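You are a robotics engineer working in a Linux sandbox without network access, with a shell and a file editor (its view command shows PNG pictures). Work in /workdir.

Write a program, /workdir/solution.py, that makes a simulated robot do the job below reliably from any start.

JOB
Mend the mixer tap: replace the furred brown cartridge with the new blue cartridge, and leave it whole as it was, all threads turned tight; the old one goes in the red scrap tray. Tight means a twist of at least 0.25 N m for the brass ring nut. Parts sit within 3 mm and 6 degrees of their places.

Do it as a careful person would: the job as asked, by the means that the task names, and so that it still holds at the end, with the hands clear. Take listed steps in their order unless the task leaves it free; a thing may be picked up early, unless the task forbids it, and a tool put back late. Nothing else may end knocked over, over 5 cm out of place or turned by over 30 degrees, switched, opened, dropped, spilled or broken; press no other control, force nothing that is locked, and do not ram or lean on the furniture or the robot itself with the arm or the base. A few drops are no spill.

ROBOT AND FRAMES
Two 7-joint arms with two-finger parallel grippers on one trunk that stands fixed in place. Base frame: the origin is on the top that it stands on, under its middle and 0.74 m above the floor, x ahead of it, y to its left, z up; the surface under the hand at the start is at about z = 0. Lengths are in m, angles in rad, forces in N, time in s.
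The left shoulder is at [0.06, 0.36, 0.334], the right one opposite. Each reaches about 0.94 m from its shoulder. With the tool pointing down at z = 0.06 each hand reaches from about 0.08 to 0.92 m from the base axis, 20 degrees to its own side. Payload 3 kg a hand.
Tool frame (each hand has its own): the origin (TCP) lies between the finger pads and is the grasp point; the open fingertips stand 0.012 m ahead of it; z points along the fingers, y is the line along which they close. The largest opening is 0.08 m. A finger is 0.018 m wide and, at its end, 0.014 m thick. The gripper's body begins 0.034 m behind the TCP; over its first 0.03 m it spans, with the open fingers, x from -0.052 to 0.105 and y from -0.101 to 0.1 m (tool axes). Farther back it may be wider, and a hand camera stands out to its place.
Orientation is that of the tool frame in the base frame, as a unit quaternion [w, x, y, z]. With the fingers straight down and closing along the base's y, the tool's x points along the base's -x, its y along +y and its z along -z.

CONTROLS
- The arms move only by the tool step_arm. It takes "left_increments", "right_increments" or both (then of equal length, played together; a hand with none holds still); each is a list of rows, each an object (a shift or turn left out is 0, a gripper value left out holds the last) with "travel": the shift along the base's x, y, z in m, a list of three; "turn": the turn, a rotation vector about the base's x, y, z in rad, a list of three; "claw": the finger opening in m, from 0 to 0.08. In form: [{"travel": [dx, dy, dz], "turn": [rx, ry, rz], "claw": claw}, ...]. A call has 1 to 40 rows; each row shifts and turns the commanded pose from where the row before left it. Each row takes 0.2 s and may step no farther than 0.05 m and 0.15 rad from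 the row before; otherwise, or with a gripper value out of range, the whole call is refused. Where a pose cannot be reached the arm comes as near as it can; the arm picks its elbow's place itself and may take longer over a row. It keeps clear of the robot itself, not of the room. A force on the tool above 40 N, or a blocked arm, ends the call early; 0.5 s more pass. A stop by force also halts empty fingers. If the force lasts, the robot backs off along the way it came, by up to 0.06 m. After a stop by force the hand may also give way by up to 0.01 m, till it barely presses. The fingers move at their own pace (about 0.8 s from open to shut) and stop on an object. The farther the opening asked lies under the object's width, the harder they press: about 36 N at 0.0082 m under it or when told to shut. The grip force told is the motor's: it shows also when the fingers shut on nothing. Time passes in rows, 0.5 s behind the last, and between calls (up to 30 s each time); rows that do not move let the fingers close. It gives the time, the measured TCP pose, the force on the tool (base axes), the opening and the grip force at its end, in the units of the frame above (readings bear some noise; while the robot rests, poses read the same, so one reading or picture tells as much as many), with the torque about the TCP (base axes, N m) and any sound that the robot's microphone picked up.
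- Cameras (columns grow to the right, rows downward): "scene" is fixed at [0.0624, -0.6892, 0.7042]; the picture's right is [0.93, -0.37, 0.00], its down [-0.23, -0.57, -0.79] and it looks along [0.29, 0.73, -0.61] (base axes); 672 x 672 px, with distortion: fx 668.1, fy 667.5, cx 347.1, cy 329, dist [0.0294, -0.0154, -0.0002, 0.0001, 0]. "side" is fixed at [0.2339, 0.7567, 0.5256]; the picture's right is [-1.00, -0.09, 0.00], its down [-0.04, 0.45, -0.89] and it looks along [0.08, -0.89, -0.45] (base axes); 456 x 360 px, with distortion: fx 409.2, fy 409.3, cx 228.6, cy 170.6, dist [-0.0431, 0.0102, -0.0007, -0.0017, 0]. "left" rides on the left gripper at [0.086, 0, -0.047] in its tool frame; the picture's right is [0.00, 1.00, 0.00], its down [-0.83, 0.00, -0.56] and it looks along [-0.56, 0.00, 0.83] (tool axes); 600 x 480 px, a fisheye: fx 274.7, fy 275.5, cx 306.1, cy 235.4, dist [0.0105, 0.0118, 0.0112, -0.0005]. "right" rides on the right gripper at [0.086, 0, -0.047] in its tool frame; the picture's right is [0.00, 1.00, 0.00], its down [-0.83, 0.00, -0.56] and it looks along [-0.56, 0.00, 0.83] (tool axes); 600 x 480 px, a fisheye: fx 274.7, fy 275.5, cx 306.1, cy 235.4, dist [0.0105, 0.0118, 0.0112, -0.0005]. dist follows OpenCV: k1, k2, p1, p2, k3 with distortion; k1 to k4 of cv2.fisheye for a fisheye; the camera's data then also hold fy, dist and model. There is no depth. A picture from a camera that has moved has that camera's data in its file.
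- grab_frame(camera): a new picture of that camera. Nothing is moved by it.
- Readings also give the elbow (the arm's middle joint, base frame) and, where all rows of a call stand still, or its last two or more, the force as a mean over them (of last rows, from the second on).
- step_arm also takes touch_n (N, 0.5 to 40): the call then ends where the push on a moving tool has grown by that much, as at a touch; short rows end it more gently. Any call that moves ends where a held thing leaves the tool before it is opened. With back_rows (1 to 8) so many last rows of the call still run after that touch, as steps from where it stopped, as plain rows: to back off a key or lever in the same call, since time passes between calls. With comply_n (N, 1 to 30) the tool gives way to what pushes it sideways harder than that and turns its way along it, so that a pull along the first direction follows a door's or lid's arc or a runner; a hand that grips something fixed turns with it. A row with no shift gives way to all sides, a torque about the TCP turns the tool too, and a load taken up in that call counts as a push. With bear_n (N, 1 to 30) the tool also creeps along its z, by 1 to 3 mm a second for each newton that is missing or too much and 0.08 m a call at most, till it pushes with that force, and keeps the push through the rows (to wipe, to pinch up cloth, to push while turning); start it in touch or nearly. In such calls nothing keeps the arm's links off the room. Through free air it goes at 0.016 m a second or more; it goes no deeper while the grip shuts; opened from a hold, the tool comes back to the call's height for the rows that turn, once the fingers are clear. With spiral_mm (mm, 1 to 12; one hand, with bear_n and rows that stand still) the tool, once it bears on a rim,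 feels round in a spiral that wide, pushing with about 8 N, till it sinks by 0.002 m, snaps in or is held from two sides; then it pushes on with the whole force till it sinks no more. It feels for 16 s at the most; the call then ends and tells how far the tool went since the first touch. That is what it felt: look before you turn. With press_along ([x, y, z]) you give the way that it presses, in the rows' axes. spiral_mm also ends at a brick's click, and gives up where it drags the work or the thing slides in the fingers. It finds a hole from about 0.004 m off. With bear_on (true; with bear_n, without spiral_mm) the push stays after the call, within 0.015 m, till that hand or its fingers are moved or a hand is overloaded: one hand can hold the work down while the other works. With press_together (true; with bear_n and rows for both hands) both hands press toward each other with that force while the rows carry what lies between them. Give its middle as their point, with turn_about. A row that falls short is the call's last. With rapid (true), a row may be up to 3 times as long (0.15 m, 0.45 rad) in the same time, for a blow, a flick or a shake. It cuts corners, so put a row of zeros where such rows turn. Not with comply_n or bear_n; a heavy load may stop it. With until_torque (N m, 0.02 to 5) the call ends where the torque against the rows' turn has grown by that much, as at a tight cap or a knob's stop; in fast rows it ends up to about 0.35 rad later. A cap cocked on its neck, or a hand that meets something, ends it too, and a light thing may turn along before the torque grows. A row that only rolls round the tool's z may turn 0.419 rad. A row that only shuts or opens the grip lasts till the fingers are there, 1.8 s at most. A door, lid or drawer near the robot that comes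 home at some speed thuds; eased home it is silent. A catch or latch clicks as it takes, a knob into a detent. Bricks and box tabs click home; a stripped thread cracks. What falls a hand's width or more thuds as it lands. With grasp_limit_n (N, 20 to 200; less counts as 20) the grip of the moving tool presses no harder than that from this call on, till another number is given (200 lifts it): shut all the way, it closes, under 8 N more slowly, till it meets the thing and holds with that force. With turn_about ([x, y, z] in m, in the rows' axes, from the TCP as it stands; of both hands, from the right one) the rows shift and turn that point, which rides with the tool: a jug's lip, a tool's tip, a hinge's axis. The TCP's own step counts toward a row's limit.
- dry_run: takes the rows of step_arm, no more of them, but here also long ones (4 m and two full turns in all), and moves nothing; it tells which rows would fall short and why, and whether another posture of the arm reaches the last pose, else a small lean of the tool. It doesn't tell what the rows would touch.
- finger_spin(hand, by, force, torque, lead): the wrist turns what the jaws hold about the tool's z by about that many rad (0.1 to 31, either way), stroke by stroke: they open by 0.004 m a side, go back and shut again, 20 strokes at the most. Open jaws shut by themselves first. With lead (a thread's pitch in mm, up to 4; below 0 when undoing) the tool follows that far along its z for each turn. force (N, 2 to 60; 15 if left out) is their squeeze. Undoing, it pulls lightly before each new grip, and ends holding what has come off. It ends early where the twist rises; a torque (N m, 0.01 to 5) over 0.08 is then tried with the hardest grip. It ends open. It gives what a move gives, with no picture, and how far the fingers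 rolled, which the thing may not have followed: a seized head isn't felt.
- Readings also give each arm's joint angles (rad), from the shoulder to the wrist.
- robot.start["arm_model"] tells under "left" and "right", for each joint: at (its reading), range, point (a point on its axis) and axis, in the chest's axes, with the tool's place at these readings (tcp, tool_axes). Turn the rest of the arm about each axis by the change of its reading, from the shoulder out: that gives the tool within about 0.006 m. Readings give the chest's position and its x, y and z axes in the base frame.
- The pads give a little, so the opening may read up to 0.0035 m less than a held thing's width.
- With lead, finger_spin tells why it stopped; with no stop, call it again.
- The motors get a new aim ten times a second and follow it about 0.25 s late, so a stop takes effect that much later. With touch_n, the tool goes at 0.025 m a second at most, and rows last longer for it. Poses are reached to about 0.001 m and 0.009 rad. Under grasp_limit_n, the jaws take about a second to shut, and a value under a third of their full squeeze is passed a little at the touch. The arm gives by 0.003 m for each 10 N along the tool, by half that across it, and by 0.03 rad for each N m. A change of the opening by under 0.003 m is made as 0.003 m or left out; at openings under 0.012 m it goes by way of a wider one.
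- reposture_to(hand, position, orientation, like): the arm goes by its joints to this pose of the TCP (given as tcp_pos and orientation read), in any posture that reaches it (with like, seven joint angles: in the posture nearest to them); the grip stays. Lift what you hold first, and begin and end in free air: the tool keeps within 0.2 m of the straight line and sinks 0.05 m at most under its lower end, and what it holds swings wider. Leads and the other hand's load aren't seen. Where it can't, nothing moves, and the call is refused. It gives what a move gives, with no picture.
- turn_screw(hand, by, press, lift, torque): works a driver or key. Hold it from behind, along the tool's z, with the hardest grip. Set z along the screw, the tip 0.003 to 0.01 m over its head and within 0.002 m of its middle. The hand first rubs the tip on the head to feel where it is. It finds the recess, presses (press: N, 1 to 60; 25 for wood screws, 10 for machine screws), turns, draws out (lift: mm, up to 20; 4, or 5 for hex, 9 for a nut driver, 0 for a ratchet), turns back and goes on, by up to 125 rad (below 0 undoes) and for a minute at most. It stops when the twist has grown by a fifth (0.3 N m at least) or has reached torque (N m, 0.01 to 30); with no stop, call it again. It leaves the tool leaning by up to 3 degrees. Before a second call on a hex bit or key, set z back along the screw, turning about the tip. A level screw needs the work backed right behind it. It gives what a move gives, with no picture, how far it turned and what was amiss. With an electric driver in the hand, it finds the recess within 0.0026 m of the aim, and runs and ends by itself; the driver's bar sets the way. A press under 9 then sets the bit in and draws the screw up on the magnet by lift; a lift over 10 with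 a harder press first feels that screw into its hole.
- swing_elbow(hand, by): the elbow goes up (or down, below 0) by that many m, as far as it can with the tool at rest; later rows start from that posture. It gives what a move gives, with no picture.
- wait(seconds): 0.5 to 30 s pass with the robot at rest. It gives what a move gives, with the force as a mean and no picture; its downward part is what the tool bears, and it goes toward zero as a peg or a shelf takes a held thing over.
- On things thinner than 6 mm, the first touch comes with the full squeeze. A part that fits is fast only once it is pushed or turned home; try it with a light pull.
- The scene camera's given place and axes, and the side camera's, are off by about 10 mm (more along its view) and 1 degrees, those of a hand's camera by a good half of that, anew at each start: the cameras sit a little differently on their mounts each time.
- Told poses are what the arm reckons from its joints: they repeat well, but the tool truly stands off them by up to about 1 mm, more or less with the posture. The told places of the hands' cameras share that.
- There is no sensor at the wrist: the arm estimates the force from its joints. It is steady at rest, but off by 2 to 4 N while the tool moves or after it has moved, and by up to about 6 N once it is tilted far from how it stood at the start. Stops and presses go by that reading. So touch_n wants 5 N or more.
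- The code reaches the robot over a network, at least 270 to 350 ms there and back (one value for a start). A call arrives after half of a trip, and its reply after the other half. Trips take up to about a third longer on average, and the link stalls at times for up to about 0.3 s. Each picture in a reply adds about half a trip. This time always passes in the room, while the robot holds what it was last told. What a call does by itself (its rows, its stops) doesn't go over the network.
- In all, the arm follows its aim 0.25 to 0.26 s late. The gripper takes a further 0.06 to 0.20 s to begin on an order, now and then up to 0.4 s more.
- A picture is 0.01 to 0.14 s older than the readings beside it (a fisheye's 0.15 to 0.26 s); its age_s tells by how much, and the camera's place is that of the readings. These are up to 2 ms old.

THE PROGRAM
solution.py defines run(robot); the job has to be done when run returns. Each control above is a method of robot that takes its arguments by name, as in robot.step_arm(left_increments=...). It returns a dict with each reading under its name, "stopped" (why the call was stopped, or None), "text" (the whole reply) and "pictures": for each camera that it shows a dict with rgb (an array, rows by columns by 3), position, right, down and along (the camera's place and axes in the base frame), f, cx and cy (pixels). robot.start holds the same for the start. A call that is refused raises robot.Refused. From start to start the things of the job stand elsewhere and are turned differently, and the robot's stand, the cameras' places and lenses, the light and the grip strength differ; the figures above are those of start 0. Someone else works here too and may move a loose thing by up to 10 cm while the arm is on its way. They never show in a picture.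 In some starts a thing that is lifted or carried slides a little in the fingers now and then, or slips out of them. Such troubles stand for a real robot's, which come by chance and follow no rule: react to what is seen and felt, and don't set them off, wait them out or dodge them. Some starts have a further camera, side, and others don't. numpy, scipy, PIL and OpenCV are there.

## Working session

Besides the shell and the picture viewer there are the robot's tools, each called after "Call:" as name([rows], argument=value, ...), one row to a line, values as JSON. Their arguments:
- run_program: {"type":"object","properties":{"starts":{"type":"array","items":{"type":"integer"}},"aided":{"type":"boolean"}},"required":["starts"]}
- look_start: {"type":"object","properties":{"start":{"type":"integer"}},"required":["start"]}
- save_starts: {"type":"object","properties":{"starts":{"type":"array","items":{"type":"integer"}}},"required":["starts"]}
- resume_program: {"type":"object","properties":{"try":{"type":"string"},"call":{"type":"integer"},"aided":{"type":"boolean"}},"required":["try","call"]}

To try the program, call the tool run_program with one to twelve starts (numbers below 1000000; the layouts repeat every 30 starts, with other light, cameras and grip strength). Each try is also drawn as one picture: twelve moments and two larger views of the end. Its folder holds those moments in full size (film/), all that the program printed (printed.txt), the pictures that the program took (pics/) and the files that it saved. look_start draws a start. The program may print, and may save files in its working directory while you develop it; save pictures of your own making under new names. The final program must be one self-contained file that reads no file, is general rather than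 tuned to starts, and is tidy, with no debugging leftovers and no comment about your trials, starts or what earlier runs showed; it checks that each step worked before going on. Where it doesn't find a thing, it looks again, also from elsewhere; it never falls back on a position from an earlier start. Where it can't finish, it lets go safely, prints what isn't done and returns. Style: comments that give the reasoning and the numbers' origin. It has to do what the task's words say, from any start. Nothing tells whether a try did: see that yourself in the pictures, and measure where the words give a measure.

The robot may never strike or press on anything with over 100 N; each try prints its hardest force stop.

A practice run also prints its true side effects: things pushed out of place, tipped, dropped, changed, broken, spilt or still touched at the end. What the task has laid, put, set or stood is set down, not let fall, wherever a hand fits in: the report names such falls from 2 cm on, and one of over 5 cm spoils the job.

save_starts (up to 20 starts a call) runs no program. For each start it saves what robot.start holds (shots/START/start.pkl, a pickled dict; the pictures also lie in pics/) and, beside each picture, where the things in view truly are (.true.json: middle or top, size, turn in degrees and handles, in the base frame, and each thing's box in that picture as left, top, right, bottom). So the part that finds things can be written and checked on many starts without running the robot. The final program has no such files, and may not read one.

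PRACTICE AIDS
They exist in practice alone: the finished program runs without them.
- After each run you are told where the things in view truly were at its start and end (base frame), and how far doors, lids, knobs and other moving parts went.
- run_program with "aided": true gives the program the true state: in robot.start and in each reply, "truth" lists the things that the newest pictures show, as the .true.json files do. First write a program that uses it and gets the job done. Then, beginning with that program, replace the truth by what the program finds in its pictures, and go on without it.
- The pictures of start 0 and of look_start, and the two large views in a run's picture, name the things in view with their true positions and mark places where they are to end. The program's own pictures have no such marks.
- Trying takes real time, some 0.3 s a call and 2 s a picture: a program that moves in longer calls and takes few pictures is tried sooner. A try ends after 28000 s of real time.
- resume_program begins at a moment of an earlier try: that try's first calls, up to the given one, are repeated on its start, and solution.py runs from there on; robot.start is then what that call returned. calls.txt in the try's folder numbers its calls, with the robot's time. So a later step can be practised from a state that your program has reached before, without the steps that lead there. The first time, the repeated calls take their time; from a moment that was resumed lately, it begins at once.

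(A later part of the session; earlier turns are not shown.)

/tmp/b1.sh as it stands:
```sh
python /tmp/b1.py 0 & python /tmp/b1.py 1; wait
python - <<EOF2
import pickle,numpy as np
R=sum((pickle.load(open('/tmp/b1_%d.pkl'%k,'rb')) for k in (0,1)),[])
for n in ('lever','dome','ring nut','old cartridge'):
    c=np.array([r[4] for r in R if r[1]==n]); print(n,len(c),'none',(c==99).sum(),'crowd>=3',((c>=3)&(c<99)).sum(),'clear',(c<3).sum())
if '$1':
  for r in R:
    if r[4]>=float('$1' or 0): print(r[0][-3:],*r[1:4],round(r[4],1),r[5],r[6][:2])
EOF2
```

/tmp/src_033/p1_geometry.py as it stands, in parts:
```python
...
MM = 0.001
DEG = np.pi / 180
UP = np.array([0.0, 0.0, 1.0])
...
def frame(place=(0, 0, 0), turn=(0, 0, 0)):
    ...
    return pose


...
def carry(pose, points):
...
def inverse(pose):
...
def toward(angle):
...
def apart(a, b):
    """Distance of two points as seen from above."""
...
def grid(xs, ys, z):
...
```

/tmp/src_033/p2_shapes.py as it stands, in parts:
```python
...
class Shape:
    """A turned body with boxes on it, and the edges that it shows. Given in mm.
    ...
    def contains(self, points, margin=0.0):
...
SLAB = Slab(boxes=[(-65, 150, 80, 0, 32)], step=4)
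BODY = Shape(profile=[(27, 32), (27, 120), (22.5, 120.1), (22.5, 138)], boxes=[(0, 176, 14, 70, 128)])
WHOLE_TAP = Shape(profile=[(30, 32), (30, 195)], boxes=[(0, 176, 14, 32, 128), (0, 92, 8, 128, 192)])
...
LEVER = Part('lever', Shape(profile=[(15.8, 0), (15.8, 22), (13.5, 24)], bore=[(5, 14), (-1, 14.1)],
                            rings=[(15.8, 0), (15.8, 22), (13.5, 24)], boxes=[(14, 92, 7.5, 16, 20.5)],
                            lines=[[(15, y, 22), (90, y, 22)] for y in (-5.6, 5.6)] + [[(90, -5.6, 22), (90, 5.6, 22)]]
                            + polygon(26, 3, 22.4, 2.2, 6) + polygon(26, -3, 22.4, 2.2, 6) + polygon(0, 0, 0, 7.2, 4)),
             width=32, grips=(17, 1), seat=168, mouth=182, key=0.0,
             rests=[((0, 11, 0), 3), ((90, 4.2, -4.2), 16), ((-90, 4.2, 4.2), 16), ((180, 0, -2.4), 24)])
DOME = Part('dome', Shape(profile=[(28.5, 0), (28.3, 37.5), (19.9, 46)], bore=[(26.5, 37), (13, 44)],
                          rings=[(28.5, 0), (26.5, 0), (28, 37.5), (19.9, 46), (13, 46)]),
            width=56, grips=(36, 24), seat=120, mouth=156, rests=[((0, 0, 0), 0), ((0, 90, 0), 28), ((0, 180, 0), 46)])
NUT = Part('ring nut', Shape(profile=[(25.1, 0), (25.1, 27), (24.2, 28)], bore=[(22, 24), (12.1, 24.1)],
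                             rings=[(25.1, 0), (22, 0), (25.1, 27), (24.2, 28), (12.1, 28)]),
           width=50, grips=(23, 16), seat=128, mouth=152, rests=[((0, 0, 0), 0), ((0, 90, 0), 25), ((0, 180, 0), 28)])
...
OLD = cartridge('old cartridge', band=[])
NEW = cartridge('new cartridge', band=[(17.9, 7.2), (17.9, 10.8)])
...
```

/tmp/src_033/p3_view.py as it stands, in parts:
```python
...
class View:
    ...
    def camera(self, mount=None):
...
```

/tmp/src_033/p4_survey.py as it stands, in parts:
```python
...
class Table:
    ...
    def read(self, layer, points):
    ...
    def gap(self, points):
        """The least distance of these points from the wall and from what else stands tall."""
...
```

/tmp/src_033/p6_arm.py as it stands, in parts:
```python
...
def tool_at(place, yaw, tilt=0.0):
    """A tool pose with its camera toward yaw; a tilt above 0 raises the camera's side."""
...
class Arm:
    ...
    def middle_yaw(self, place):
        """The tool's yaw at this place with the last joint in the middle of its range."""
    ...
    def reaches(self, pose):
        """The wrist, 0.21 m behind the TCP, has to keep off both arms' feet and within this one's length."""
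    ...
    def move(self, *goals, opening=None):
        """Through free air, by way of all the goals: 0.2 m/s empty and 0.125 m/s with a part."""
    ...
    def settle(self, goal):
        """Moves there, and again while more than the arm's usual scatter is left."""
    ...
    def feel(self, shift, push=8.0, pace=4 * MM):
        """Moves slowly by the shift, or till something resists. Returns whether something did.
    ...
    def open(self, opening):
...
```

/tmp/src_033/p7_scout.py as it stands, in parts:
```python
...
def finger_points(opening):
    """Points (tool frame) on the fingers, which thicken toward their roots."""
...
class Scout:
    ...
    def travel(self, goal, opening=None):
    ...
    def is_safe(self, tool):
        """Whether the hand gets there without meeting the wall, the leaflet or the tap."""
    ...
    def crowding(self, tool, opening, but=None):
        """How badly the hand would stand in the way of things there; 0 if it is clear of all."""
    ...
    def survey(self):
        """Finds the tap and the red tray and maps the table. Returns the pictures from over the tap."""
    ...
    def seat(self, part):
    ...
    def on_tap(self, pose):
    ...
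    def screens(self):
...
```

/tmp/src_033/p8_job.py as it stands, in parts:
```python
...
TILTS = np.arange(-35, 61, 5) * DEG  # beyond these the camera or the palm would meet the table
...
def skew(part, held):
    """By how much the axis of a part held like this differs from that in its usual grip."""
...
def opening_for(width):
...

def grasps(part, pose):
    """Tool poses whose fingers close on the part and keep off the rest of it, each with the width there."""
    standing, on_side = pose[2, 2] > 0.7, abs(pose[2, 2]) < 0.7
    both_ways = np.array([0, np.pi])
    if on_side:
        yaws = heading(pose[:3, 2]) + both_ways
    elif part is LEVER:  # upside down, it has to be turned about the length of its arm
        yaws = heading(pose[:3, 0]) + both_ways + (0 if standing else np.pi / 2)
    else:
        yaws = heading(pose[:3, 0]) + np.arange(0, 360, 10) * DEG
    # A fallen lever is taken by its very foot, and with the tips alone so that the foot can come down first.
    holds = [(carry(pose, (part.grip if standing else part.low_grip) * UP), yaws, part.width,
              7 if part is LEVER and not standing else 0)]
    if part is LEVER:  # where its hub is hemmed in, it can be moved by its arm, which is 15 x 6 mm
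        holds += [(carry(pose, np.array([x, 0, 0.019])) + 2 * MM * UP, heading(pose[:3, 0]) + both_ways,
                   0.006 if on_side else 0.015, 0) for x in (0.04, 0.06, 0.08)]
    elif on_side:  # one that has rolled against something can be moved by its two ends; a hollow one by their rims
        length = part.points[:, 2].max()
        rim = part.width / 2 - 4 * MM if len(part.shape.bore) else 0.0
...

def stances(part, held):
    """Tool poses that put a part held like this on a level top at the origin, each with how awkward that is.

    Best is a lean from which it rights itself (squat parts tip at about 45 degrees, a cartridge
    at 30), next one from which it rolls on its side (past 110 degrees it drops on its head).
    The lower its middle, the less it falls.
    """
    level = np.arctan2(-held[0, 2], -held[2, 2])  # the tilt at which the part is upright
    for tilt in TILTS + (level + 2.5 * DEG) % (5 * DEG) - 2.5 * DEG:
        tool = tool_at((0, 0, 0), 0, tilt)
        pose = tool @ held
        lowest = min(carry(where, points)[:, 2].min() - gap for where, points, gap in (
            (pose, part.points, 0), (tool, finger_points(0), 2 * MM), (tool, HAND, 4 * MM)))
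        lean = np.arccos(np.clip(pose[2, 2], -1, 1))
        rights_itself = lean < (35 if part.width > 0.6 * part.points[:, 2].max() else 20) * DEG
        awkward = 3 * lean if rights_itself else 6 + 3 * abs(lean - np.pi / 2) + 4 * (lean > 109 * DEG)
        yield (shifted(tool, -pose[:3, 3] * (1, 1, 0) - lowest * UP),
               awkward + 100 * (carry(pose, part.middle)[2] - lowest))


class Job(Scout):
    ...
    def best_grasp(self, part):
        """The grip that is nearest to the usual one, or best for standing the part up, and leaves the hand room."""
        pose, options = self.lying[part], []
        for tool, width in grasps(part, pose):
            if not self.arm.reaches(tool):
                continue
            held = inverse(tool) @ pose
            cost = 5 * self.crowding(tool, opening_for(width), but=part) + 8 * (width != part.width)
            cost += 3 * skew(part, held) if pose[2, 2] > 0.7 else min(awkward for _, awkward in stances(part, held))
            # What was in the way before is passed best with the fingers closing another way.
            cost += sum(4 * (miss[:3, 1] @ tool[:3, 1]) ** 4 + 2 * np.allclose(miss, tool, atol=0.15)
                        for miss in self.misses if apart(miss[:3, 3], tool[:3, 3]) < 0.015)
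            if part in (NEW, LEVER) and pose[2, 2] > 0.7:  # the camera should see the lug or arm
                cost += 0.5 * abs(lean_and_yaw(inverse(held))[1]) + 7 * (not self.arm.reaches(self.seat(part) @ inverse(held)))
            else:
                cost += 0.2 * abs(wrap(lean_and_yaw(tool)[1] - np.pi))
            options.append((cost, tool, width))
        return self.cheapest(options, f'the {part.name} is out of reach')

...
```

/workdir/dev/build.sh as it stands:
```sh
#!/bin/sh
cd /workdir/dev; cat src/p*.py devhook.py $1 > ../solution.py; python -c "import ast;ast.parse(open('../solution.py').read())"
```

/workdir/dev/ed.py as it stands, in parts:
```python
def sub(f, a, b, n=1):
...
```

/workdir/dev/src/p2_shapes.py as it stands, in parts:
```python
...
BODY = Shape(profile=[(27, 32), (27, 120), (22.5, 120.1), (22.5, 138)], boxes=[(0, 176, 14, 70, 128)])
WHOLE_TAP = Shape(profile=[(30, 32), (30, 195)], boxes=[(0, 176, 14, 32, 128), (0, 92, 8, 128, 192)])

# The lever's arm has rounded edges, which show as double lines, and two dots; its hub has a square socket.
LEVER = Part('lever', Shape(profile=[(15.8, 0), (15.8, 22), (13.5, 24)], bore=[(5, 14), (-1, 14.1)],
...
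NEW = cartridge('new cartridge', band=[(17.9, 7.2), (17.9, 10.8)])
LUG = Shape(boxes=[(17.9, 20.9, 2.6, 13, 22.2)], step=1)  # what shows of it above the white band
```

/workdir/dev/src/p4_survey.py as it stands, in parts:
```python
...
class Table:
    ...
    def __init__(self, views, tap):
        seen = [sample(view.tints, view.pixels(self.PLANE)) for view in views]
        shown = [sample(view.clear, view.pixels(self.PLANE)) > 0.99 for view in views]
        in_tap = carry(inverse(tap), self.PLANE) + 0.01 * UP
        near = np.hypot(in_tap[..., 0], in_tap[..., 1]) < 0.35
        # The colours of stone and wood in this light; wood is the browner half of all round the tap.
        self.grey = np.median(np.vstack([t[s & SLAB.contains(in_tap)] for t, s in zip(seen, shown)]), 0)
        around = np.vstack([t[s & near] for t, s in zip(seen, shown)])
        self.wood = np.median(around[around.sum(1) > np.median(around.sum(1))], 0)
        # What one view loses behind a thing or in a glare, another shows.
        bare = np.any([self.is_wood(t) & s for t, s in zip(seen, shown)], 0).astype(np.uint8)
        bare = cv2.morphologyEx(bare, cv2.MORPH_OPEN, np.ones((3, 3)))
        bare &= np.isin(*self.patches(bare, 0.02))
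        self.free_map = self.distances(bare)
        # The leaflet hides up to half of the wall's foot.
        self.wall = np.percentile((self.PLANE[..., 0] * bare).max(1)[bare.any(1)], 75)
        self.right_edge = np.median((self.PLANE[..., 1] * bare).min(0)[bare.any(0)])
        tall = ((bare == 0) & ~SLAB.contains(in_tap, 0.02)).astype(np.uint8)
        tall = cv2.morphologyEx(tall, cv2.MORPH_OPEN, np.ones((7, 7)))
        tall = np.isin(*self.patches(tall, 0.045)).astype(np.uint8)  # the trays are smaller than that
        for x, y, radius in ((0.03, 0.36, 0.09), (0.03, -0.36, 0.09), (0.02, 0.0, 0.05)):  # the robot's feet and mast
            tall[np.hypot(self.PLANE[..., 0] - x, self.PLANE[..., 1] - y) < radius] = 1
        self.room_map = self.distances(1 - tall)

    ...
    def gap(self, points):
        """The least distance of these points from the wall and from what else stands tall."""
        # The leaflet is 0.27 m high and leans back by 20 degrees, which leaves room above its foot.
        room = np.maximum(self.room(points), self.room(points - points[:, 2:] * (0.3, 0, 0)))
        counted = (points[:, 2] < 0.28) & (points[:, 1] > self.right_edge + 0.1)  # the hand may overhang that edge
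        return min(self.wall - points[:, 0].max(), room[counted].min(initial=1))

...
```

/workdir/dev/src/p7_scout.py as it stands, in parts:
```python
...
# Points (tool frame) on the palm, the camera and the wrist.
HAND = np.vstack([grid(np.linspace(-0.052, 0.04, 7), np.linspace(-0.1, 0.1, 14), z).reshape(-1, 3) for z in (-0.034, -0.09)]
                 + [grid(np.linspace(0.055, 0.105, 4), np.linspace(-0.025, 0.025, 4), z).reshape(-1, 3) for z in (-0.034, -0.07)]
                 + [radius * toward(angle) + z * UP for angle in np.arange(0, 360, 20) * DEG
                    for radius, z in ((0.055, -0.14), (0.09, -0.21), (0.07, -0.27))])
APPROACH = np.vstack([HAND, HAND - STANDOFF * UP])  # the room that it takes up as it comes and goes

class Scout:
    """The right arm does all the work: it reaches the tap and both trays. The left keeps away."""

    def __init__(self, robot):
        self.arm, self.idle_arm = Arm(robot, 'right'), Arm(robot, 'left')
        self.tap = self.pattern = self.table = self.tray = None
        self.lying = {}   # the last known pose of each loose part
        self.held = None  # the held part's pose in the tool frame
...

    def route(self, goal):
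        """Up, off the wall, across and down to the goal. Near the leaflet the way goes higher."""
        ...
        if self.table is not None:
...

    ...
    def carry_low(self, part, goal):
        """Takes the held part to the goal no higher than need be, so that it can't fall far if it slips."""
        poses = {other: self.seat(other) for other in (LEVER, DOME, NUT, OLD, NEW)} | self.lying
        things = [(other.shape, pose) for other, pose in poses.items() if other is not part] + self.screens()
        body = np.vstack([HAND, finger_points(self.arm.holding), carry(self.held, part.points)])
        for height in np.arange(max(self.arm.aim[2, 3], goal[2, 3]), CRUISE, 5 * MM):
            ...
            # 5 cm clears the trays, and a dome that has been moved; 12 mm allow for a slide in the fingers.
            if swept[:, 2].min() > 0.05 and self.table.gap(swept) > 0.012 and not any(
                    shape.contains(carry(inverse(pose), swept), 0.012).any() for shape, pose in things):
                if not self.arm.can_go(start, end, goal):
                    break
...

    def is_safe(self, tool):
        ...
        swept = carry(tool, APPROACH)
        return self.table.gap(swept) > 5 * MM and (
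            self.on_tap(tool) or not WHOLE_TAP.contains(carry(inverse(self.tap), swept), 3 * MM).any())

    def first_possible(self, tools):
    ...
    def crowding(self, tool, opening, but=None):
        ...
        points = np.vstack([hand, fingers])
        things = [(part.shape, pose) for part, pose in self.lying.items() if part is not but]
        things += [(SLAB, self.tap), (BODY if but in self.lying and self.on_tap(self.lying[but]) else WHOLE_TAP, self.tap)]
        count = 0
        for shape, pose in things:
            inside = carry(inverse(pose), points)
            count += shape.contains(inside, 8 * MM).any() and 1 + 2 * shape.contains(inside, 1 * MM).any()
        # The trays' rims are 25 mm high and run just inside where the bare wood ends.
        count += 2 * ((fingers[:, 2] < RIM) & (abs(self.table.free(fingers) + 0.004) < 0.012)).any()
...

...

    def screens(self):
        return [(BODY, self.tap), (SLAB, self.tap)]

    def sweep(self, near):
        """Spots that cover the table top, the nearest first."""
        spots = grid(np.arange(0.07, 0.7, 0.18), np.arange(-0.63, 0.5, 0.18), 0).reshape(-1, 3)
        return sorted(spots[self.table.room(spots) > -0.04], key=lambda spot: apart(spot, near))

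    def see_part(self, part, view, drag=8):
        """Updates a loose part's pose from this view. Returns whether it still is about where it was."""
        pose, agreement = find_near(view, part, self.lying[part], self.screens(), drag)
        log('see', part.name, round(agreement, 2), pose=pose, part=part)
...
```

View /tmp/a.png

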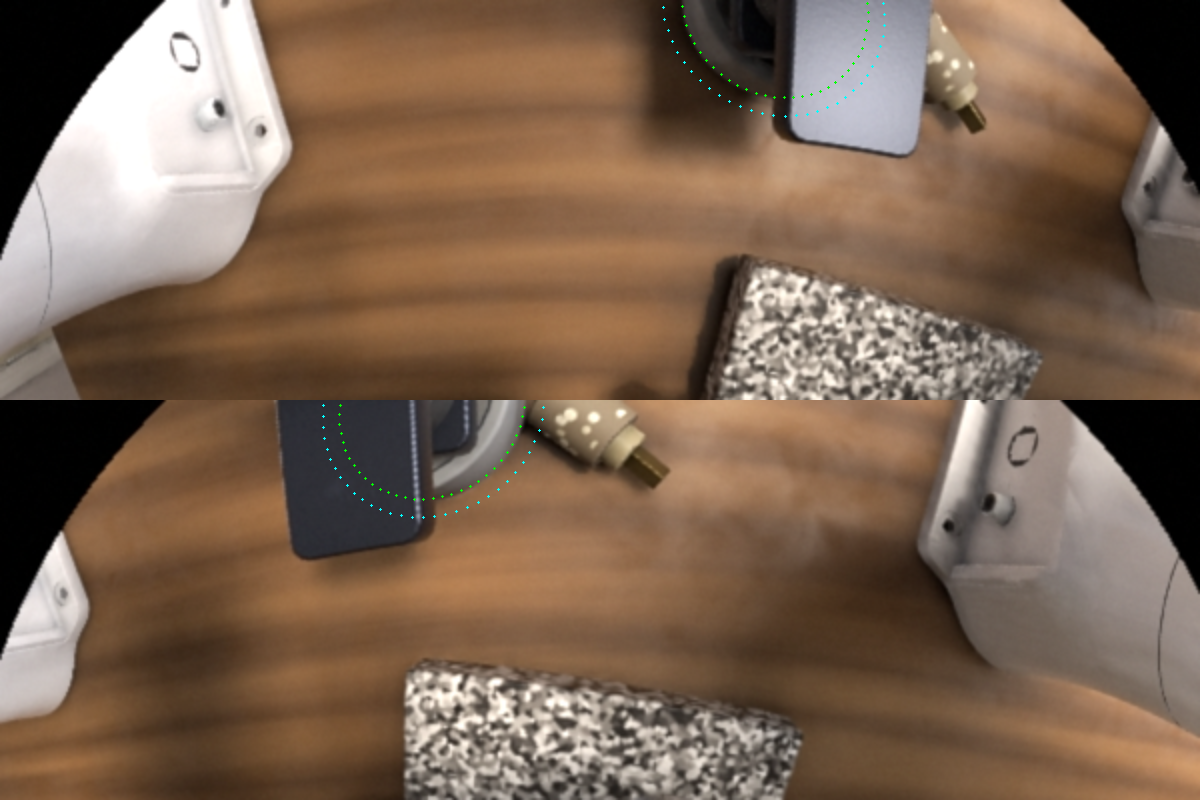

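```bash
cd /workdir/dev; python - <<'EOF'
from ed import sub
sub('p2', """LUG = Shape(""", """PARTS = (LEVER, DOME, NUT, OLD, NEW)
LUG = Shape(""")
sub('p2', """WHOLE_TAP = Shape(profile=[(30, 32), (30, 195)], boxes=[(0, 176, 14, 32, 128), (0, 92, 8, 128, 192)])
""", """WHOLE_TAP = Shape(profile=[(30, 32), (30, 195)], boxes=[(0, 176, 14, 32, 128), (0, 92, 8, 128, 192)])
TRUNK = Shape(profile=[(48, 0), (48, 60)], boxes=[(-60, 76, 32, 0, 130)])  # the robot's own, at the base's origin
""")
sub('p4', """        for x, y, radius in ((0.03, 0.36, 0.09), (0.03, -0.36, 0.09), (0.02, 0.0, 0.05)):  # the robot's feet and mast
            tall[np.hypot(self.PLANE[..., 0] - x, self.PLANE[..., 1] - y) < radius] = 1
""", """        tall[np.hypot(self.PLANE[..., 0] - 0.03, abs(self.PLANE[..., 1]) - 0.36) < 0.09] = 1  # the arms' feet
""")
sub('p4', """        # The leaflet is 0.27 m high and leans back by 20 degrees, which leaves room above its foot.
        room = np.maximum(self.room(points), self.room(points - points[:, 2:] * (0.3, 0, 0)))""",
"""        # The leaflet is 0.27 m high and leans back by 30 degrees, which leaves room above its foot.
        room = np.maximum(self.room(points), self.room(points - points[:, 2:] * (0.52, 0, 0)))""")
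sub('p7', """                 + [radius * toward(angle) + z * UP for angle in np.arange(0, 360, 20) * DEG
                    for radius, z in ((0.055, -0.14), (0.09, -0.21), (0.07, -0.27))])""",
"""                 + [radius * toward(angle) + z * UP for angle in np.arange(0, 360, 15) * DEG
                    for radius, z in ((0.055, -0.115), (0.055, -0.14), (0.07, -0.175), (0.09, -0.21), (0.07, -0.27))])""")
sub('p7', """for z in (-0.034, -0.09)]""", """for z in (-0.034, -0.062, -0.09)]""")
sub('p7', """        poses = {other: self.seat(other) for other in (LEVER, DOME, NUT, OLD, NEW)} | self.lying
        things = [(other.shape, pose) for other, pose in poses.items() if other is not part] + self.screens()
""", """        things = self.fixtures(but=part) + self.loose_parts(but=part)
""")
sub('p7', """            if swept[:, 2].min() > 0.05 and self.table.gap(swept) > 0.012 and not any(
                    shape.contains(carry(inverse(pose), swept), 0.012).any() for shape, pose in things):
""", """            if swept[:, 2].min() > 0.05 and self.table.gap(swept) > 0.012 and not meets(swept, things, 0.012):
""")
sub('p7', """        return self.table.gap(swept) > 5 * MM and (
            self.on_tap(tool) or not WHOLE_TAP.contains(carry(inverse(self.tap), swept), 3 * MM).any())
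""", """        return self.table.gap(swept) > 5 * MM and (self.on_tap(tool) or not meets(swept, self.fixtures(), 4 * MM))
""")
sub('p7', """        things = [(part.shape, pose) for part, pose in self.lying.items() if part is not but]
        things += [(SLAB, self.tap), (BODY if but in self.lying and self.on_tap(self.lying[but]) else WHOLE_TAP, self.tap)]
        count = 0
        for shape, pose in things:
            inside = carry(inverse(pose), points)
            count += shape.contains(inside, 8 * MM).any() and 1 + 2 * shape.contains(inside, 1 * MM).any()
""", """        things = self.loose_parts(but) + (self.screens() if self.on_tap(tool) else self.fixtures())
        count = meets(points, things, 8 * MM)
        count += count and 2 * meets(points, things, 1 * MM)
""")
sub('p7', """class Scout:""", """def meets(points, things, margin):
    \"\"\"How many of the things, each a shape and its pose, come within the margin of these points.\"\"\"
    return sum(shape.contains(carry(inverse(pose), points), margin).any() for shape, pose in things)


class Scout:""")
sub('p7', """    def route(self, goal):""", """    def screens(self):
        \"\"\"What may hide a part from the camera.\"\"\"
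        return [(BODY, self.tap), (SLAB, self.tap), (TRUNK, frame())]

    def fixtures(self, but=None):
        return self.screens() + [(part.shape, self.seat(part)) for part in PARTS if part not in self.lying and part is not but]

    def loose_parts(self, but=None):
        return [(part.shape, pose) for part, pose in self.lying.items() if part is not but]

    def route(self, goal):""")
sub('p7', """    def screens(self):
        return [(BODY, self.tap), (SLAB, self.tap)]

    def sweep""", """    def sweep""")

sub('p8', '''def grasps(part, pose):
    """Tool poses whose fingers close on the part and keep off the rest of it, each with the width there."""
''', '''def grip_depths(tool, points, least=0):
    """The tool pose, ever shallower, at the depths where palm and fingertips keep off the part and the top."""
    for back in np.arange(least, 9) * MM:
        shallow = tool @ frame(-back * UP)
        if (carry(inverse(shallow), points)[:, 2].min() > -0.031
                and carry(shallow, finger_points(0))[:, 2].min() > points[:, 2].min() + 2 * MM):
            yield shallow


def grasps(part, pose):
    """Tool poses whose fingers close square across the part's axis."""
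''')
s=open('src/p8_job.py').read()
a=s.index("    # A fallen lever is taken by its very foot"); b=s.index("def stances(")
s=s[:a]+'''    place, points = carry(pose, (part.grip if standing else part.low_grip) * UP), carry(pose, part.points)
    for yaw, tilt in itertools.product(yaws, TILTS):
        # A fallen lever is taken by its very foot, and with the tips alone so that the foot can come down first.
        for tool in grip_depths(tool_at(place, yaw, tilt), points, 7 if part is LEVER and not standing else 0):
            x, y, z = carry(inverse(tool), points).T
            if part is not LEVER or not ((abs(y) > part.width / 2 + 4 * MM) & (abs(x) < 0.0105) & (z < 0.0135)).any():
                yield tool
                break


def rough_grasps(part, pose):
    """Tool poses that straddle some of the part from any side, each with the width between the fingers.

    The part may twist as they shut, but such a hold is enough to get it out of a tight corner.
    """
    body = part.shape.profile[1, 1] / 2 * UP
    places = [body] + [np.array([x, 0, 0.019]) for x in (0.04, 0.06, 0.08) if part is LEVER]
    jaws = np.vstack([grid(np.array([-0.01, 0, 0.01]), np.arange(-44, 45, 2) * MM, z).reshape(-1, 3) for z in (-0.012, 0, 0.012)])
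    points = carry(pose, part.points)
    for place, yaw, tilt in itertools.product(places, np.arange(0, 360, 15) * DEG, TILTS[1::2]):
        for tool in itertools.islice(grip_depths(tool_at(carry(pose, place) + 2 * MM * UP, yaw, tilt), points), 1):
            between = jaws[part.shape.contains(carry(inverse(pose) @ tool, jaws), 1 * MM), 1]
            if len(between) and np.ptp(between) < 0.072:
                yield tool @ frame((0, (between.min() + between.max()) / 2, 0)), np.ptp(between)


'''+s[b:]
open('src/p8_job.py','w').write(s)
sub('p8', """        for tool, width in grasps(part, pose):
            if not self.arm.reaches(tool):
                continue
            held = inverse(tool) @ pose
            cost = 5 * self.crowding(tool, opening_for(width), but=part) + 8 * (width != part.width)
            cost += 3 * skew(part, held) if pose[2, 2] > 0.7 else min(awkward for _, awkward in stances(part, held))
""", """        for tool, width in itertools.chain(((tool, part.width) for tool in grasps(part, pose)), rough_grasps(part, pose)):
            if not self.arm.reaches(tool) or not self.is_safe(tool):
                continue
            held = inverse(tool) @ pose
            cost = 5 * self.crowding(tool, opening_for(width), but=part)
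            if width != part.width:
                cost += 18 + 100 * width + 2 * abs(tool[2, 0]) + 30 * apart(tool[:3, 3], pose[:3, 3])
            else:
                cost += 3 * skew(part, held) if pose[2, 2] > 0.7 else min(awkward for _, awkward in stances(part, held))
""")
EOF
sh /tmp/b1.sh 99
```

```text
time 98.89439487457275
time 101.91205883026123
lever 96 none 30 crowd>=3 5 clear 61
dome 96 none 14 crowd>=3 2 clear 80
ring nut 96 none 35 crowd>=3 8 clear 53
old cartridge 96 none 35 crowd>=3 4 clear 57
t92 lever [0.322 0.096 0.044] 90 99 0 [0.032 0.011]
t92 lever [0.263 0.03  0.044] 90 99 0 [ 0.12  -0.003]
t92 lever [0.269 0.087 0.04 ] 11 99 0 [ 0.069 -0.028]
t92 dome [ 0.144 -0.261  0.023] 180 99 0 [0.429 0.054]
t92 ring nut [0.459 0.157 0.014] 180 99 0 [-0.093  0.094]
t92 ring nut [ 0.231 -0.048  0.025] 90 99 0 [0.202 0.012]
t92 ring nut [0.03  0.087 0.014] 180 99 0 [ 0.198 -0.229]
t92 old cartridge [0.303 0.165 0.051] 90 99 0 [-0.015 -0.042]
t92 old cartridge [0.257 0.116 0.051] 90 99 0 [ 0.051 -0.055]
t92 old cartridge [0.337 0.075 0.051] 90 99 0 [0.042 0.035]
t92 old cartridge [0.264 0.058 0.051] 90 99 0 [ 0.096 -0.017]
t92 old cartridge [0.277 0.069 0.051] 90 99 0 [ 0.079 -0.012]
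t92 old cartridge [ 0.064 -0.093  0.019] 90 99 0 [ 0.331 -0.103]
t92 old cartridge [0.324 0.067 0.051] 90 99 0 [0.055 0.028]
t96 lever [ 0.239 -0.113  0.043] 178 99 0 [ 0.087 -0.025]
t96 lever [ 0.196 -0.257  0.012] 90 99 0 [ 0.238 -0.032]
t96 lever [ 0.31  -0.074  0.04 ] 11 99 0 [0.032 0.034]
t96 lever [ 0.331 -0.054  0.043] 178 99 0 [0.008 0.05 ]
t96 lever [ 0.262 -0.113  0.044] 90 99 0 [ 0.082 -0.003]
t96 lever [ 0.227 -0.111  0.044] 90 99 0 [ 0.088 -0.037]
t96 lever [0.383 0.027 0.011] 178 99 0 [-0.083  0.08 ]
t96 dome [ 0.332 -0.07   0.06 ] 90 99 0 [0.023 0.055]
t96 dome [ 0.053 -0.104  0.023] 180 99 0 [ 0.124 -0.208]
t96 dome [ 0.088 -0.195  0.023] 0 99 0 [ 0.204 -0.152]
t96 dome [ 0.143 -0.209  0.023] 0 99 0 [ 0.204 -0.095]
t96 ring nut [ 0.388 -0.067  0.014] 0 99 0 [0.007 0.108]
t96 ring nut [ 0.278 -0.143  0.046] 0 99 0 [0.107 0.02 ]
t96 ring nut [ 0.546 -0.191  0.014] 0 99 0 [0.088 0.292]
t96 ring nut [ 0.225 -0.089  0.046] 0 99 0 [ 0.067 -0.045]
t96 ring nut [ 0.229 -0.055  0.046] 0 99 0 [ 0.034 -0.049]
t96 ring nut [ 0.206 -0.243  0.014] 180 99 0 [ 0.221 -0.026]
t96 ring nut [ 0.211 -0.128  0.046] 180 99 0 [ 0.109 -0.049]
t96 ring nut [ 0.271 -0.089  0.046] 180 99 0 [ 0.057 -0.   ]
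t96 old cartridge [ 0.021 -0.096  0.019] 90 99 0 [ 0.124 -0.241]
t96 old cartridge [ 0.313 -0.112  0.051] 90 99 0 [0.068 0.046]
t96 old cartridge [ 0.301 -0.135  0.051] 90 99 0 [0.093 0.04 ]
t96 old cartridge [ 0.313 -0.112  0.051] 90 99 0 [0.068 0.046]
100 lever [ 0.195 -0.1    0.044] 90 99 0 [0.132 0.001]
100 lever [ 0.245 -0.046  0.043] 178 99 0 [ 0.059 -0.002]
100 lever [ 0.081 -0.122  0.008] 11 99 0 [ 0.229 -0.064]
100 lever [ 0.246 -0.049  0.044] 90 99 0 [0.06  0.001]
100 lever [0.283 0.032 0.043] 178 99 0 [-0.024 -0.03 ]
100 lever [ 0.181 -0.041  0.043] 178 99 0 [ 0.1  -0.05]
100 dome [ 0.259 -0.11   0.06 ] 90 99 0 [0.094 0.054]
100 ring nut [ 0.204 -0.052  0.046] 180 99 0 [ 0.092 -0.026]
100 ring nut [ 0.225 -0.031  0.046] 0 99 0 [ 0.062 -0.026]
100 ring nut [ 0.167 -0.069  0.046] 180 99 0 [ 0.129 -0.04 ]
100 ring nut [ 0.254 -0.092  0.046] 180 99 0 [0.085 0.037]
100 ring nut [0.229 0.001 0.046] 180 99 0 [ 0.036 -0.045]
100 old cartridge [0.182 0.035 0.019] 90 99 0 [ 0.046 -0.103]
100 old cartridge [ 0.132 -0.266  0.019] 90 99 0 [0.295 0.073]
100 old cartridge [ 0.229 -0.118  0.051] 90 99 0 [0.121 0.038]
103 ring nut [0.487 0.07  0.014] 0 99 0 [-0.102  0.057]
103 ring nut [ 0.223 -0.056  0.014] 0 99 0 [ 0.177 -0.031]
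103 ring nut [ 0.27  -0.036  0.046] 180 99 0 [ 0.128 -0.014]
103 ring nut [ 0.205 -0.097  0.025] 90 99 0 [ 0.217 -0.013]
103 old cartridge [0.413 0.02  0.051] 90 99 0 [-0.014  0.043]
103 old cartridge [ 0.303 -0.014  0.051] 90 99 0 [ 0.089 -0.007]
103 old cartridge [ 0.2   -0.247  0.019] 90 99 0 [0.324 0.093]
t95 lever [0.355 0.106 0.04 ] 11 99 0 [-0.024  0.054]
t95 lever [0.336 0.051 0.044] 90 99 0 [0.034 0.052]
t95 lever [0.239 0.003 0.04 ] 11 99 0 [ 0.108 -0.026]
t95 lever [0.271 0.027 0.044] 90 99 0 [ 0.075 -0.003]
t95 lever [0.315 0.054 0.044] 90 99 0 [0.037 0.032]
t95 dome [0.093 0.028 0.023] 0 99 0 [ 0.127 -0.173]
t95 dome [0.093 0.032 0.028] 90 99 0 [ 0.123 -0.174]
t95 ring nut [0.308 0.036 0.046] 180 99 0 [0.056 0.03 ]
t95 ring nut [0.276 0.012 0.046] 180 99 0 [0.089 0.006]
t95 ring nut [0.246 0.045 0.046] 180 99 0 [ 0.066 -0.032]
t95 ring nut [0.325 0.056 0.057] 90 99 0 [0.032 0.04 ]
t95 ring nut [0.062 0.075 0.025] 90 99 0 [ 0.091 -0.216]
t95 ring nut [ 0.221 -0.013  0.057] 90 99 0 [ 0.128 -0.039]
t95 ring nut [0.213 0.018 0.046] 0 99 0 [ 0.101 -0.056]
t95 ring nut [ 0.251 -0.102  0.014] 0 99 0 [0.205 0.015]
t95 old cartridge [0.362 0.112 0.051] 90 99 0 [-0.032  0.06 ]
t95 old cartridge [0.31  0.044 0.051] 90 99 0 [0.048 0.029]
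t95 old cartridge [ 0.23  -0.019  0.051] 90 99 0 [ 0.132 -0.029]
t95 old cartridge [ 0.105 -0.003  0.019] 90 99 0 [ 0.153 -0.153]
t95 old cartridge [0.305 0.031 0.051] 90 99 0 [0.062 0.028]
t95 old cartridge [0.316 0.022 0.051] 90 99 0 [0.068 0.042]
t95 old cartridge [0.281 0.037 0.051] 90 99 0 [0.063 0.003]
t98 lever [ 0.304 -0.108  0.04 ] 11 99 0 [0.053 0.018]
t98 lever [ 0.278 -0.082  0.044] 90 99 0 [ 0.043 -0.018]
t98 ring nut [ 0.148 -0.233  0.025] 90 99 0 [ 0.239 -0.055]
t98 old cartridge [ 0.281 -0.165  0.051] 90 99 0 [0.114 0.026]
t98 old cartridge [ 0.14  -0.186  0.019] 90 99 0 [ 0.202 -0.085]
t98 old cartridge [ 0.257 -0.15   0.051] 90 99 0 [ 0.113 -0.002]
t98 old cartridge [ 0.26  -0.153  0.051] 90 99 0 [0.114 0.003]
t98 old cartridge [ 0.351 -0.092  0.051] 90 99 0 [0.016 0.051]
101 lever [ 0.471 -0.014  0.043] 178 99 0 [0.037 0.044]
101 lever [0.405 0.036 0.044] 90 99 0 [-0.011 -0.022]
101 ring nut [ 0.464 -0.036  0.046] 180 99 0 [0.06  0.038]
101 ring nut [ 0.441 -0.058  0.046] 180 99 0 [0.082 0.015]
101 old cartridge [ 0.445 -0.025  0.051] 90 99 0 [0.049 0.019]
101 old cartridge [ 0.487 -0.056  0.051] 90 99 0 [0.079 0.061]
101 old cartridge [ 0.022 -0.212  0.019] 90 99 0 [ 0.241 -0.402]
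t74 lever [0.215 0.077 0.044] 90 99 0 [ 0.046 -0.019]
t74 lever [0.216 0.044 0.043] 178 99 0 [ 0.079 -0.013]
t74 lever [0.217 0.028 0.04 ] 11 99 0 [ 0.095 -0.008]
t74 lever [0.205 0.043 0.04 ] 11 99 0 [ 0.082 -0.023]
t74 lever [0.196 0.064 0.043] 178 99 0 [ 0.063 -0.036]
t74 dome [0.177 0.105 0.06 ] 90 99 0 [ 0.025 -0.062]
t74 dome [0.297 0.092 0.06 ] 90 99 0 [0.018 0.059]
t74 dome [0.176 0.011 0.055] 180 99 0 [ 0.118 -0.046]
t74 dome [0.098 0.02  0.023] 0 99 0 [ 0.123 -0.124]
t74 dome [0.092 0.067 0.023] 180 99 0 [ 0.078 -0.139]
t74 dome [ 0.179 -0.095  0.028] 90 99 0 [ 0.222 -0.024]
t74 ring nut [0.231 0.008 0.046] 0 99 0 [0.112 0.009]
t74 ring nut [0.226 0.052 0.046] 180 99 0 [ 0.069 -0.005]
t74 ring nut [ 0.099 -0.077  0.025] 90 99 0 [ 0.219 -0.107]
t74 ring nut [ 0.2   -0.107  0.014] 0 99 0 [ 0.231 -0.002]
t74 old cartridge [0.256 0.026 0.051] 90 99 0 [0.09 0.03]
t74 old cartridge [0.178 0.011 0.051] 90 99 0 [ 0.118 -0.044]
t74 old cartridge [0.189 0.102 0.051] 90 99 0 [ 0.027 -0.049]
```

```bash
cd /workdir/dev; cat > e11.py <<'EOF'
def run(robot):
    job = Job(robot); job.survey(); arm = job.arm; T = job.tap
    for y0, depths in ((0.0, (0.038, 0.05, 0.062, 0.074, 0.085)), (0.08, (0.038, 0.055, 0.07, 0.085)), (-0.08, (0.038, 0.055, 0.07, 0.085))):
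        job.travel(T @ tool_at((0.165, y0, 0.187 - depths[0]), 0), 0.08)
        for depth in depths:
            arm.settle(T @ tool_at((0.165, y0, 0.187 - depth), 0))
            hit = arm.feel(-0.062 * T[:3, 0], push=6, pace=2 * MM)
            p = carry(inverse(T), arm.place)
            print('y', y0, 'depth', depth, hit, 'x extent', round(0.092 - p[0], 4), arm.force)
            arm.move(T @ tool_at((0.165, y0, 0.187 - depth), 0))
EOF
./build.sh e11.py
```

```text
(no output)
```

Call:
run_program(starts=[4], aided=true)

```text
start 4: the program ran to its end; ended at 191 s after 99 calls; force stops 0; side effects: none; picture: runs/034_start4/film.png
truly, at the start (base frame, m): spare mixer tap middle [0.38, 0.012, 0.069], turned -79.0 degrees; blue cartridge middle [0.346, 0.225, 0.039], turned -90.0 degrees; chrome dome middle [0.37, 0.066, 0.143], turned -79.0 degrees; chrome lever middle [0.377, 0.028, 0.18], turned -79.0 degrees; tap scrap top [0.362, -0.266, 0.004], turned -96.0 degrees; mixer tap leaflet middle [0.613, 0.21, 0.133], turned -85.0 degrees; white spares tray middle [0.348, 0.225, 0.007], turned -90.0 degrees; red scrap tray middle [0.362, -0.266, 0.013], turned -96.0 degrees
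truly, at the end (base frame, m): spare mixer tap middle [0.38, 0.012, 0.069], turned -79.0 degrees; blue cartridge middle [0.346, 0.225, 0.039], turned -90.0 degrees; chrome dome middle [0.37, 0.066, 0.143], turned -79.0 degrees; chrome lever middle [0.378, 0.028, 0.177], turned -79.0 degrees; tap scrap top [0.362, -0.266, 0.004], turned -96.0 degrees; red scrap tray middle [0.362, -0.266, 0.013], turned -96.0 degrees; white spares tray middle [0.348, 0.225, 0.007], turned -90.0 degrees; folded teal t-shirt middle [0.183, 0.771, 0.03], turned -89.0 degrees; folded teal t-shirt middle [0.189, 0.776, 0.01], turned -91.0 degrees; mixer tap leaflet middle [0.613, 0.21, 0.133], turned -85.0 degrees
y 0.0 depth 0.038 False x extent -0.0112 [ 0.4 -0.8 -2.1]
y 0.0 depth 0.05 True x extent -0.0186 [-0.8 -4.9  2.6]
y 0.0 depth 0.062 True x extent -0.0517 [-0.1 -2.6  2.8]
y 0.0 depth 0.074 True x extent -0.0514 [-1.3 -3.7 -1. ]
y 0.0 depth 0.085 True x extent -0.0519 [-1.9 -3.4  0.8]
y 0.08 depth 0.038 False x extent -0.0111 [-0.5 -3.1 -0.2]
y 0.08 depth 0.055 True x extent -0.0179 [ 0.2 -1.   1.2]
y 0.08 depth 0.07 True x extent -0.0178 [-1.3 -1.3 -1.8]
y 0.08 depth 0.085 True x extent -0.0171 [-1.3 -3.   1.4]
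y -0.08 depth 0.038 False x extent -0.0105 [-0.9 -2.1  1.7]
y -0.08 depth 0.055 True x extent -0.0193 [-2.5 -0.6  0.7]
y -0.08 depth 0.07 True x extent -0.021 [-0.3 -3.1  0.5]
y -0.08 depth 0.085 True x extent -0.0221 [ 0.  -4.5  0.4]
```

```bash
cd /workdir/dev; cat > e11.py <<'EOF'
def run(robot):
    job = Job(robot); job.survey(); arm = job.arm; T = job.tap
    def probe(y0, depths, yaw, x0, reach, opening):
        job.travel(T @ tool_at((x0, y0, 0.187 - depths[0]), yaw), opening)
        for depth in depths:
            arm.settle(T @ tool_at((x0, y0, 0.187 - depth), yaw))
            hit = arm.feel(-reach * T[:3, 0], push=6, pace=2 * MM)
            p = carry(inverse(T), arm.place)
            print('yaw', round(yaw / DEG), 'y', y0, 'depth', depth, hit, 'extent', round(0.092 - p[0], 4))
            arm.move(T @ tool_at((x0, y0, 0.187 - depth), yaw))
    probe(0.0, (0.053, 0.056, 0.059), 0, 0.165, 0.06, 0.08)
    for y0 in (0.036, 0.05, 0.062, -0.036, -0.05):
        probe(y0, (0.07,), 0, 0.165, 0.06, 0.0)
    aside = np.array([0.3, -0.7, 0.42]); job.travel(tool_at(aside, arm.middle_yaw(aside)))
    job.arm = arm = job.idle_arm
    probe(0.0, (0.03, 0.04, 0.06, 0.075, 0.085), np.pi, 0.215, 0.1, 0.08)
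    for y0 in (0.036, 0.06, -0.036, -0.06):
        probe(y0, (0.05, 0.07), np.pi, 0.215, 0.11, 0.0)
EOF
./build.sh e11.py; python - <<'EOF'
import cv2
im=cv2.imread('/workdir/start0/pics/000_scene.png')[0:250,300:640]
cv2.imwrite('/tmp/a.png',cv2.resize(im,None,fx=2.5,fy=2.5,interpolation=cv2.INTER_CUBIC))
EOF
```

```text
(no output)
```

Call:
run_program(starts=[4], aided=true)

```text
start 4: the program ran to its end; ended at 372 s after 167 calls; force stops 0; side effects: none; picture: runs/035_start4/film.png
truly, at the start (base frame, m): spare mixer tap middle [0.38, 0.012, 0.069], turned -79.0 degrees; blue cartridge middle [0.346, 0.225, 0.039], turned -90.0 degrees; chrome dome middle [0.37, 0.066, 0.143], turned -79.0 degrees; chrome lever middle [0.377, 0.028, 0.18], turned -79.0 degrees; tap scrap top [0.362, -0.266, 0.004], turned -96.0 degrees; mixer tap leaflet middle [0.613, 0.21, 0.133], turned -85.0 degrees; white spares tray middle [0.348, 0.225, 0.007], turned -90.0 degrees; red scrap tray middle [0.362, -0.266, 0.013], turned -96.0 degrees
truly, at the end (base frame, m): spare mixer tap middle [0.38, 0.012, 0.069], turned -79.0 degrees; blue cartridge middle [0.346, 0.225, 0.039], turned -90.0 degrees; chrome dome middle [0.37, 0.066, 0.143], turned -79.0 degrees; chrome lever middle [0.377, 0.029, 0.18], turned -79.0 degrees; tap scrap top [0.362, -0.266, 0.004], turned -96.0 degrees; red scrap tray middle [0.362, -0.266, 0.013], turned -96.0 degrees; white spares tray middle [0.348, 0.225, 0.007], turned -90.0 degrees; mixer tap leaflet middle [0.613, 0.21, 0.133], turned -85.0 degrees
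yaw 0 y 0.0 depth 0.053 True extent -0.0511
yaw 0 y 0.0 depth 0.056 True extent -0.0509
yaw 0 y 0.0 depth 0.059 True extent -0.051
yaw 0 y 0.036 depth 0.07 True extent -0.0166
yaw 0 y 0.05 depth 0.07 True extent -0.0166
yaw 0 y 0.062 depth 0.07 True extent -0.0159
yaw 0 y -0.036 depth 0.07 True extent -0.0176
yaw 0 y -0.05 depth 0.07 True extent -0.0171
yaw 180 y 0.0 depth 0.03 False extent -0.024
yaw 180 y 0.0 depth 0.04 False extent -0.0239
yaw 180 y 0.0 depth 0.06 True extent -0.1041
yaw 180 y 0.0 depth 0.075 True extent -0.1045
yaw 180 y 0.0 depth 0.085 True extent -0.089
yaw 180 y 0.036 depth 0.05 True extent -0.0172
yaw 180 y 0.036 depth 0.07 True extent -0.018
yaw 180 y 0.06 depth 0.05 True extent -0.0172
yaw 180 y 0.06 depth 0.07 True extent -0.0167
yaw 180 y -0.036 depth 0.05 True extent -0.0175
yaw 180 y -0.036 depth 0.07 True extent -0.0173
yaw 180 y -0.06 depth 0.05 True extent -0.0175
yaw 180 y -0.06 depth 0.07 True extent -0.017
```

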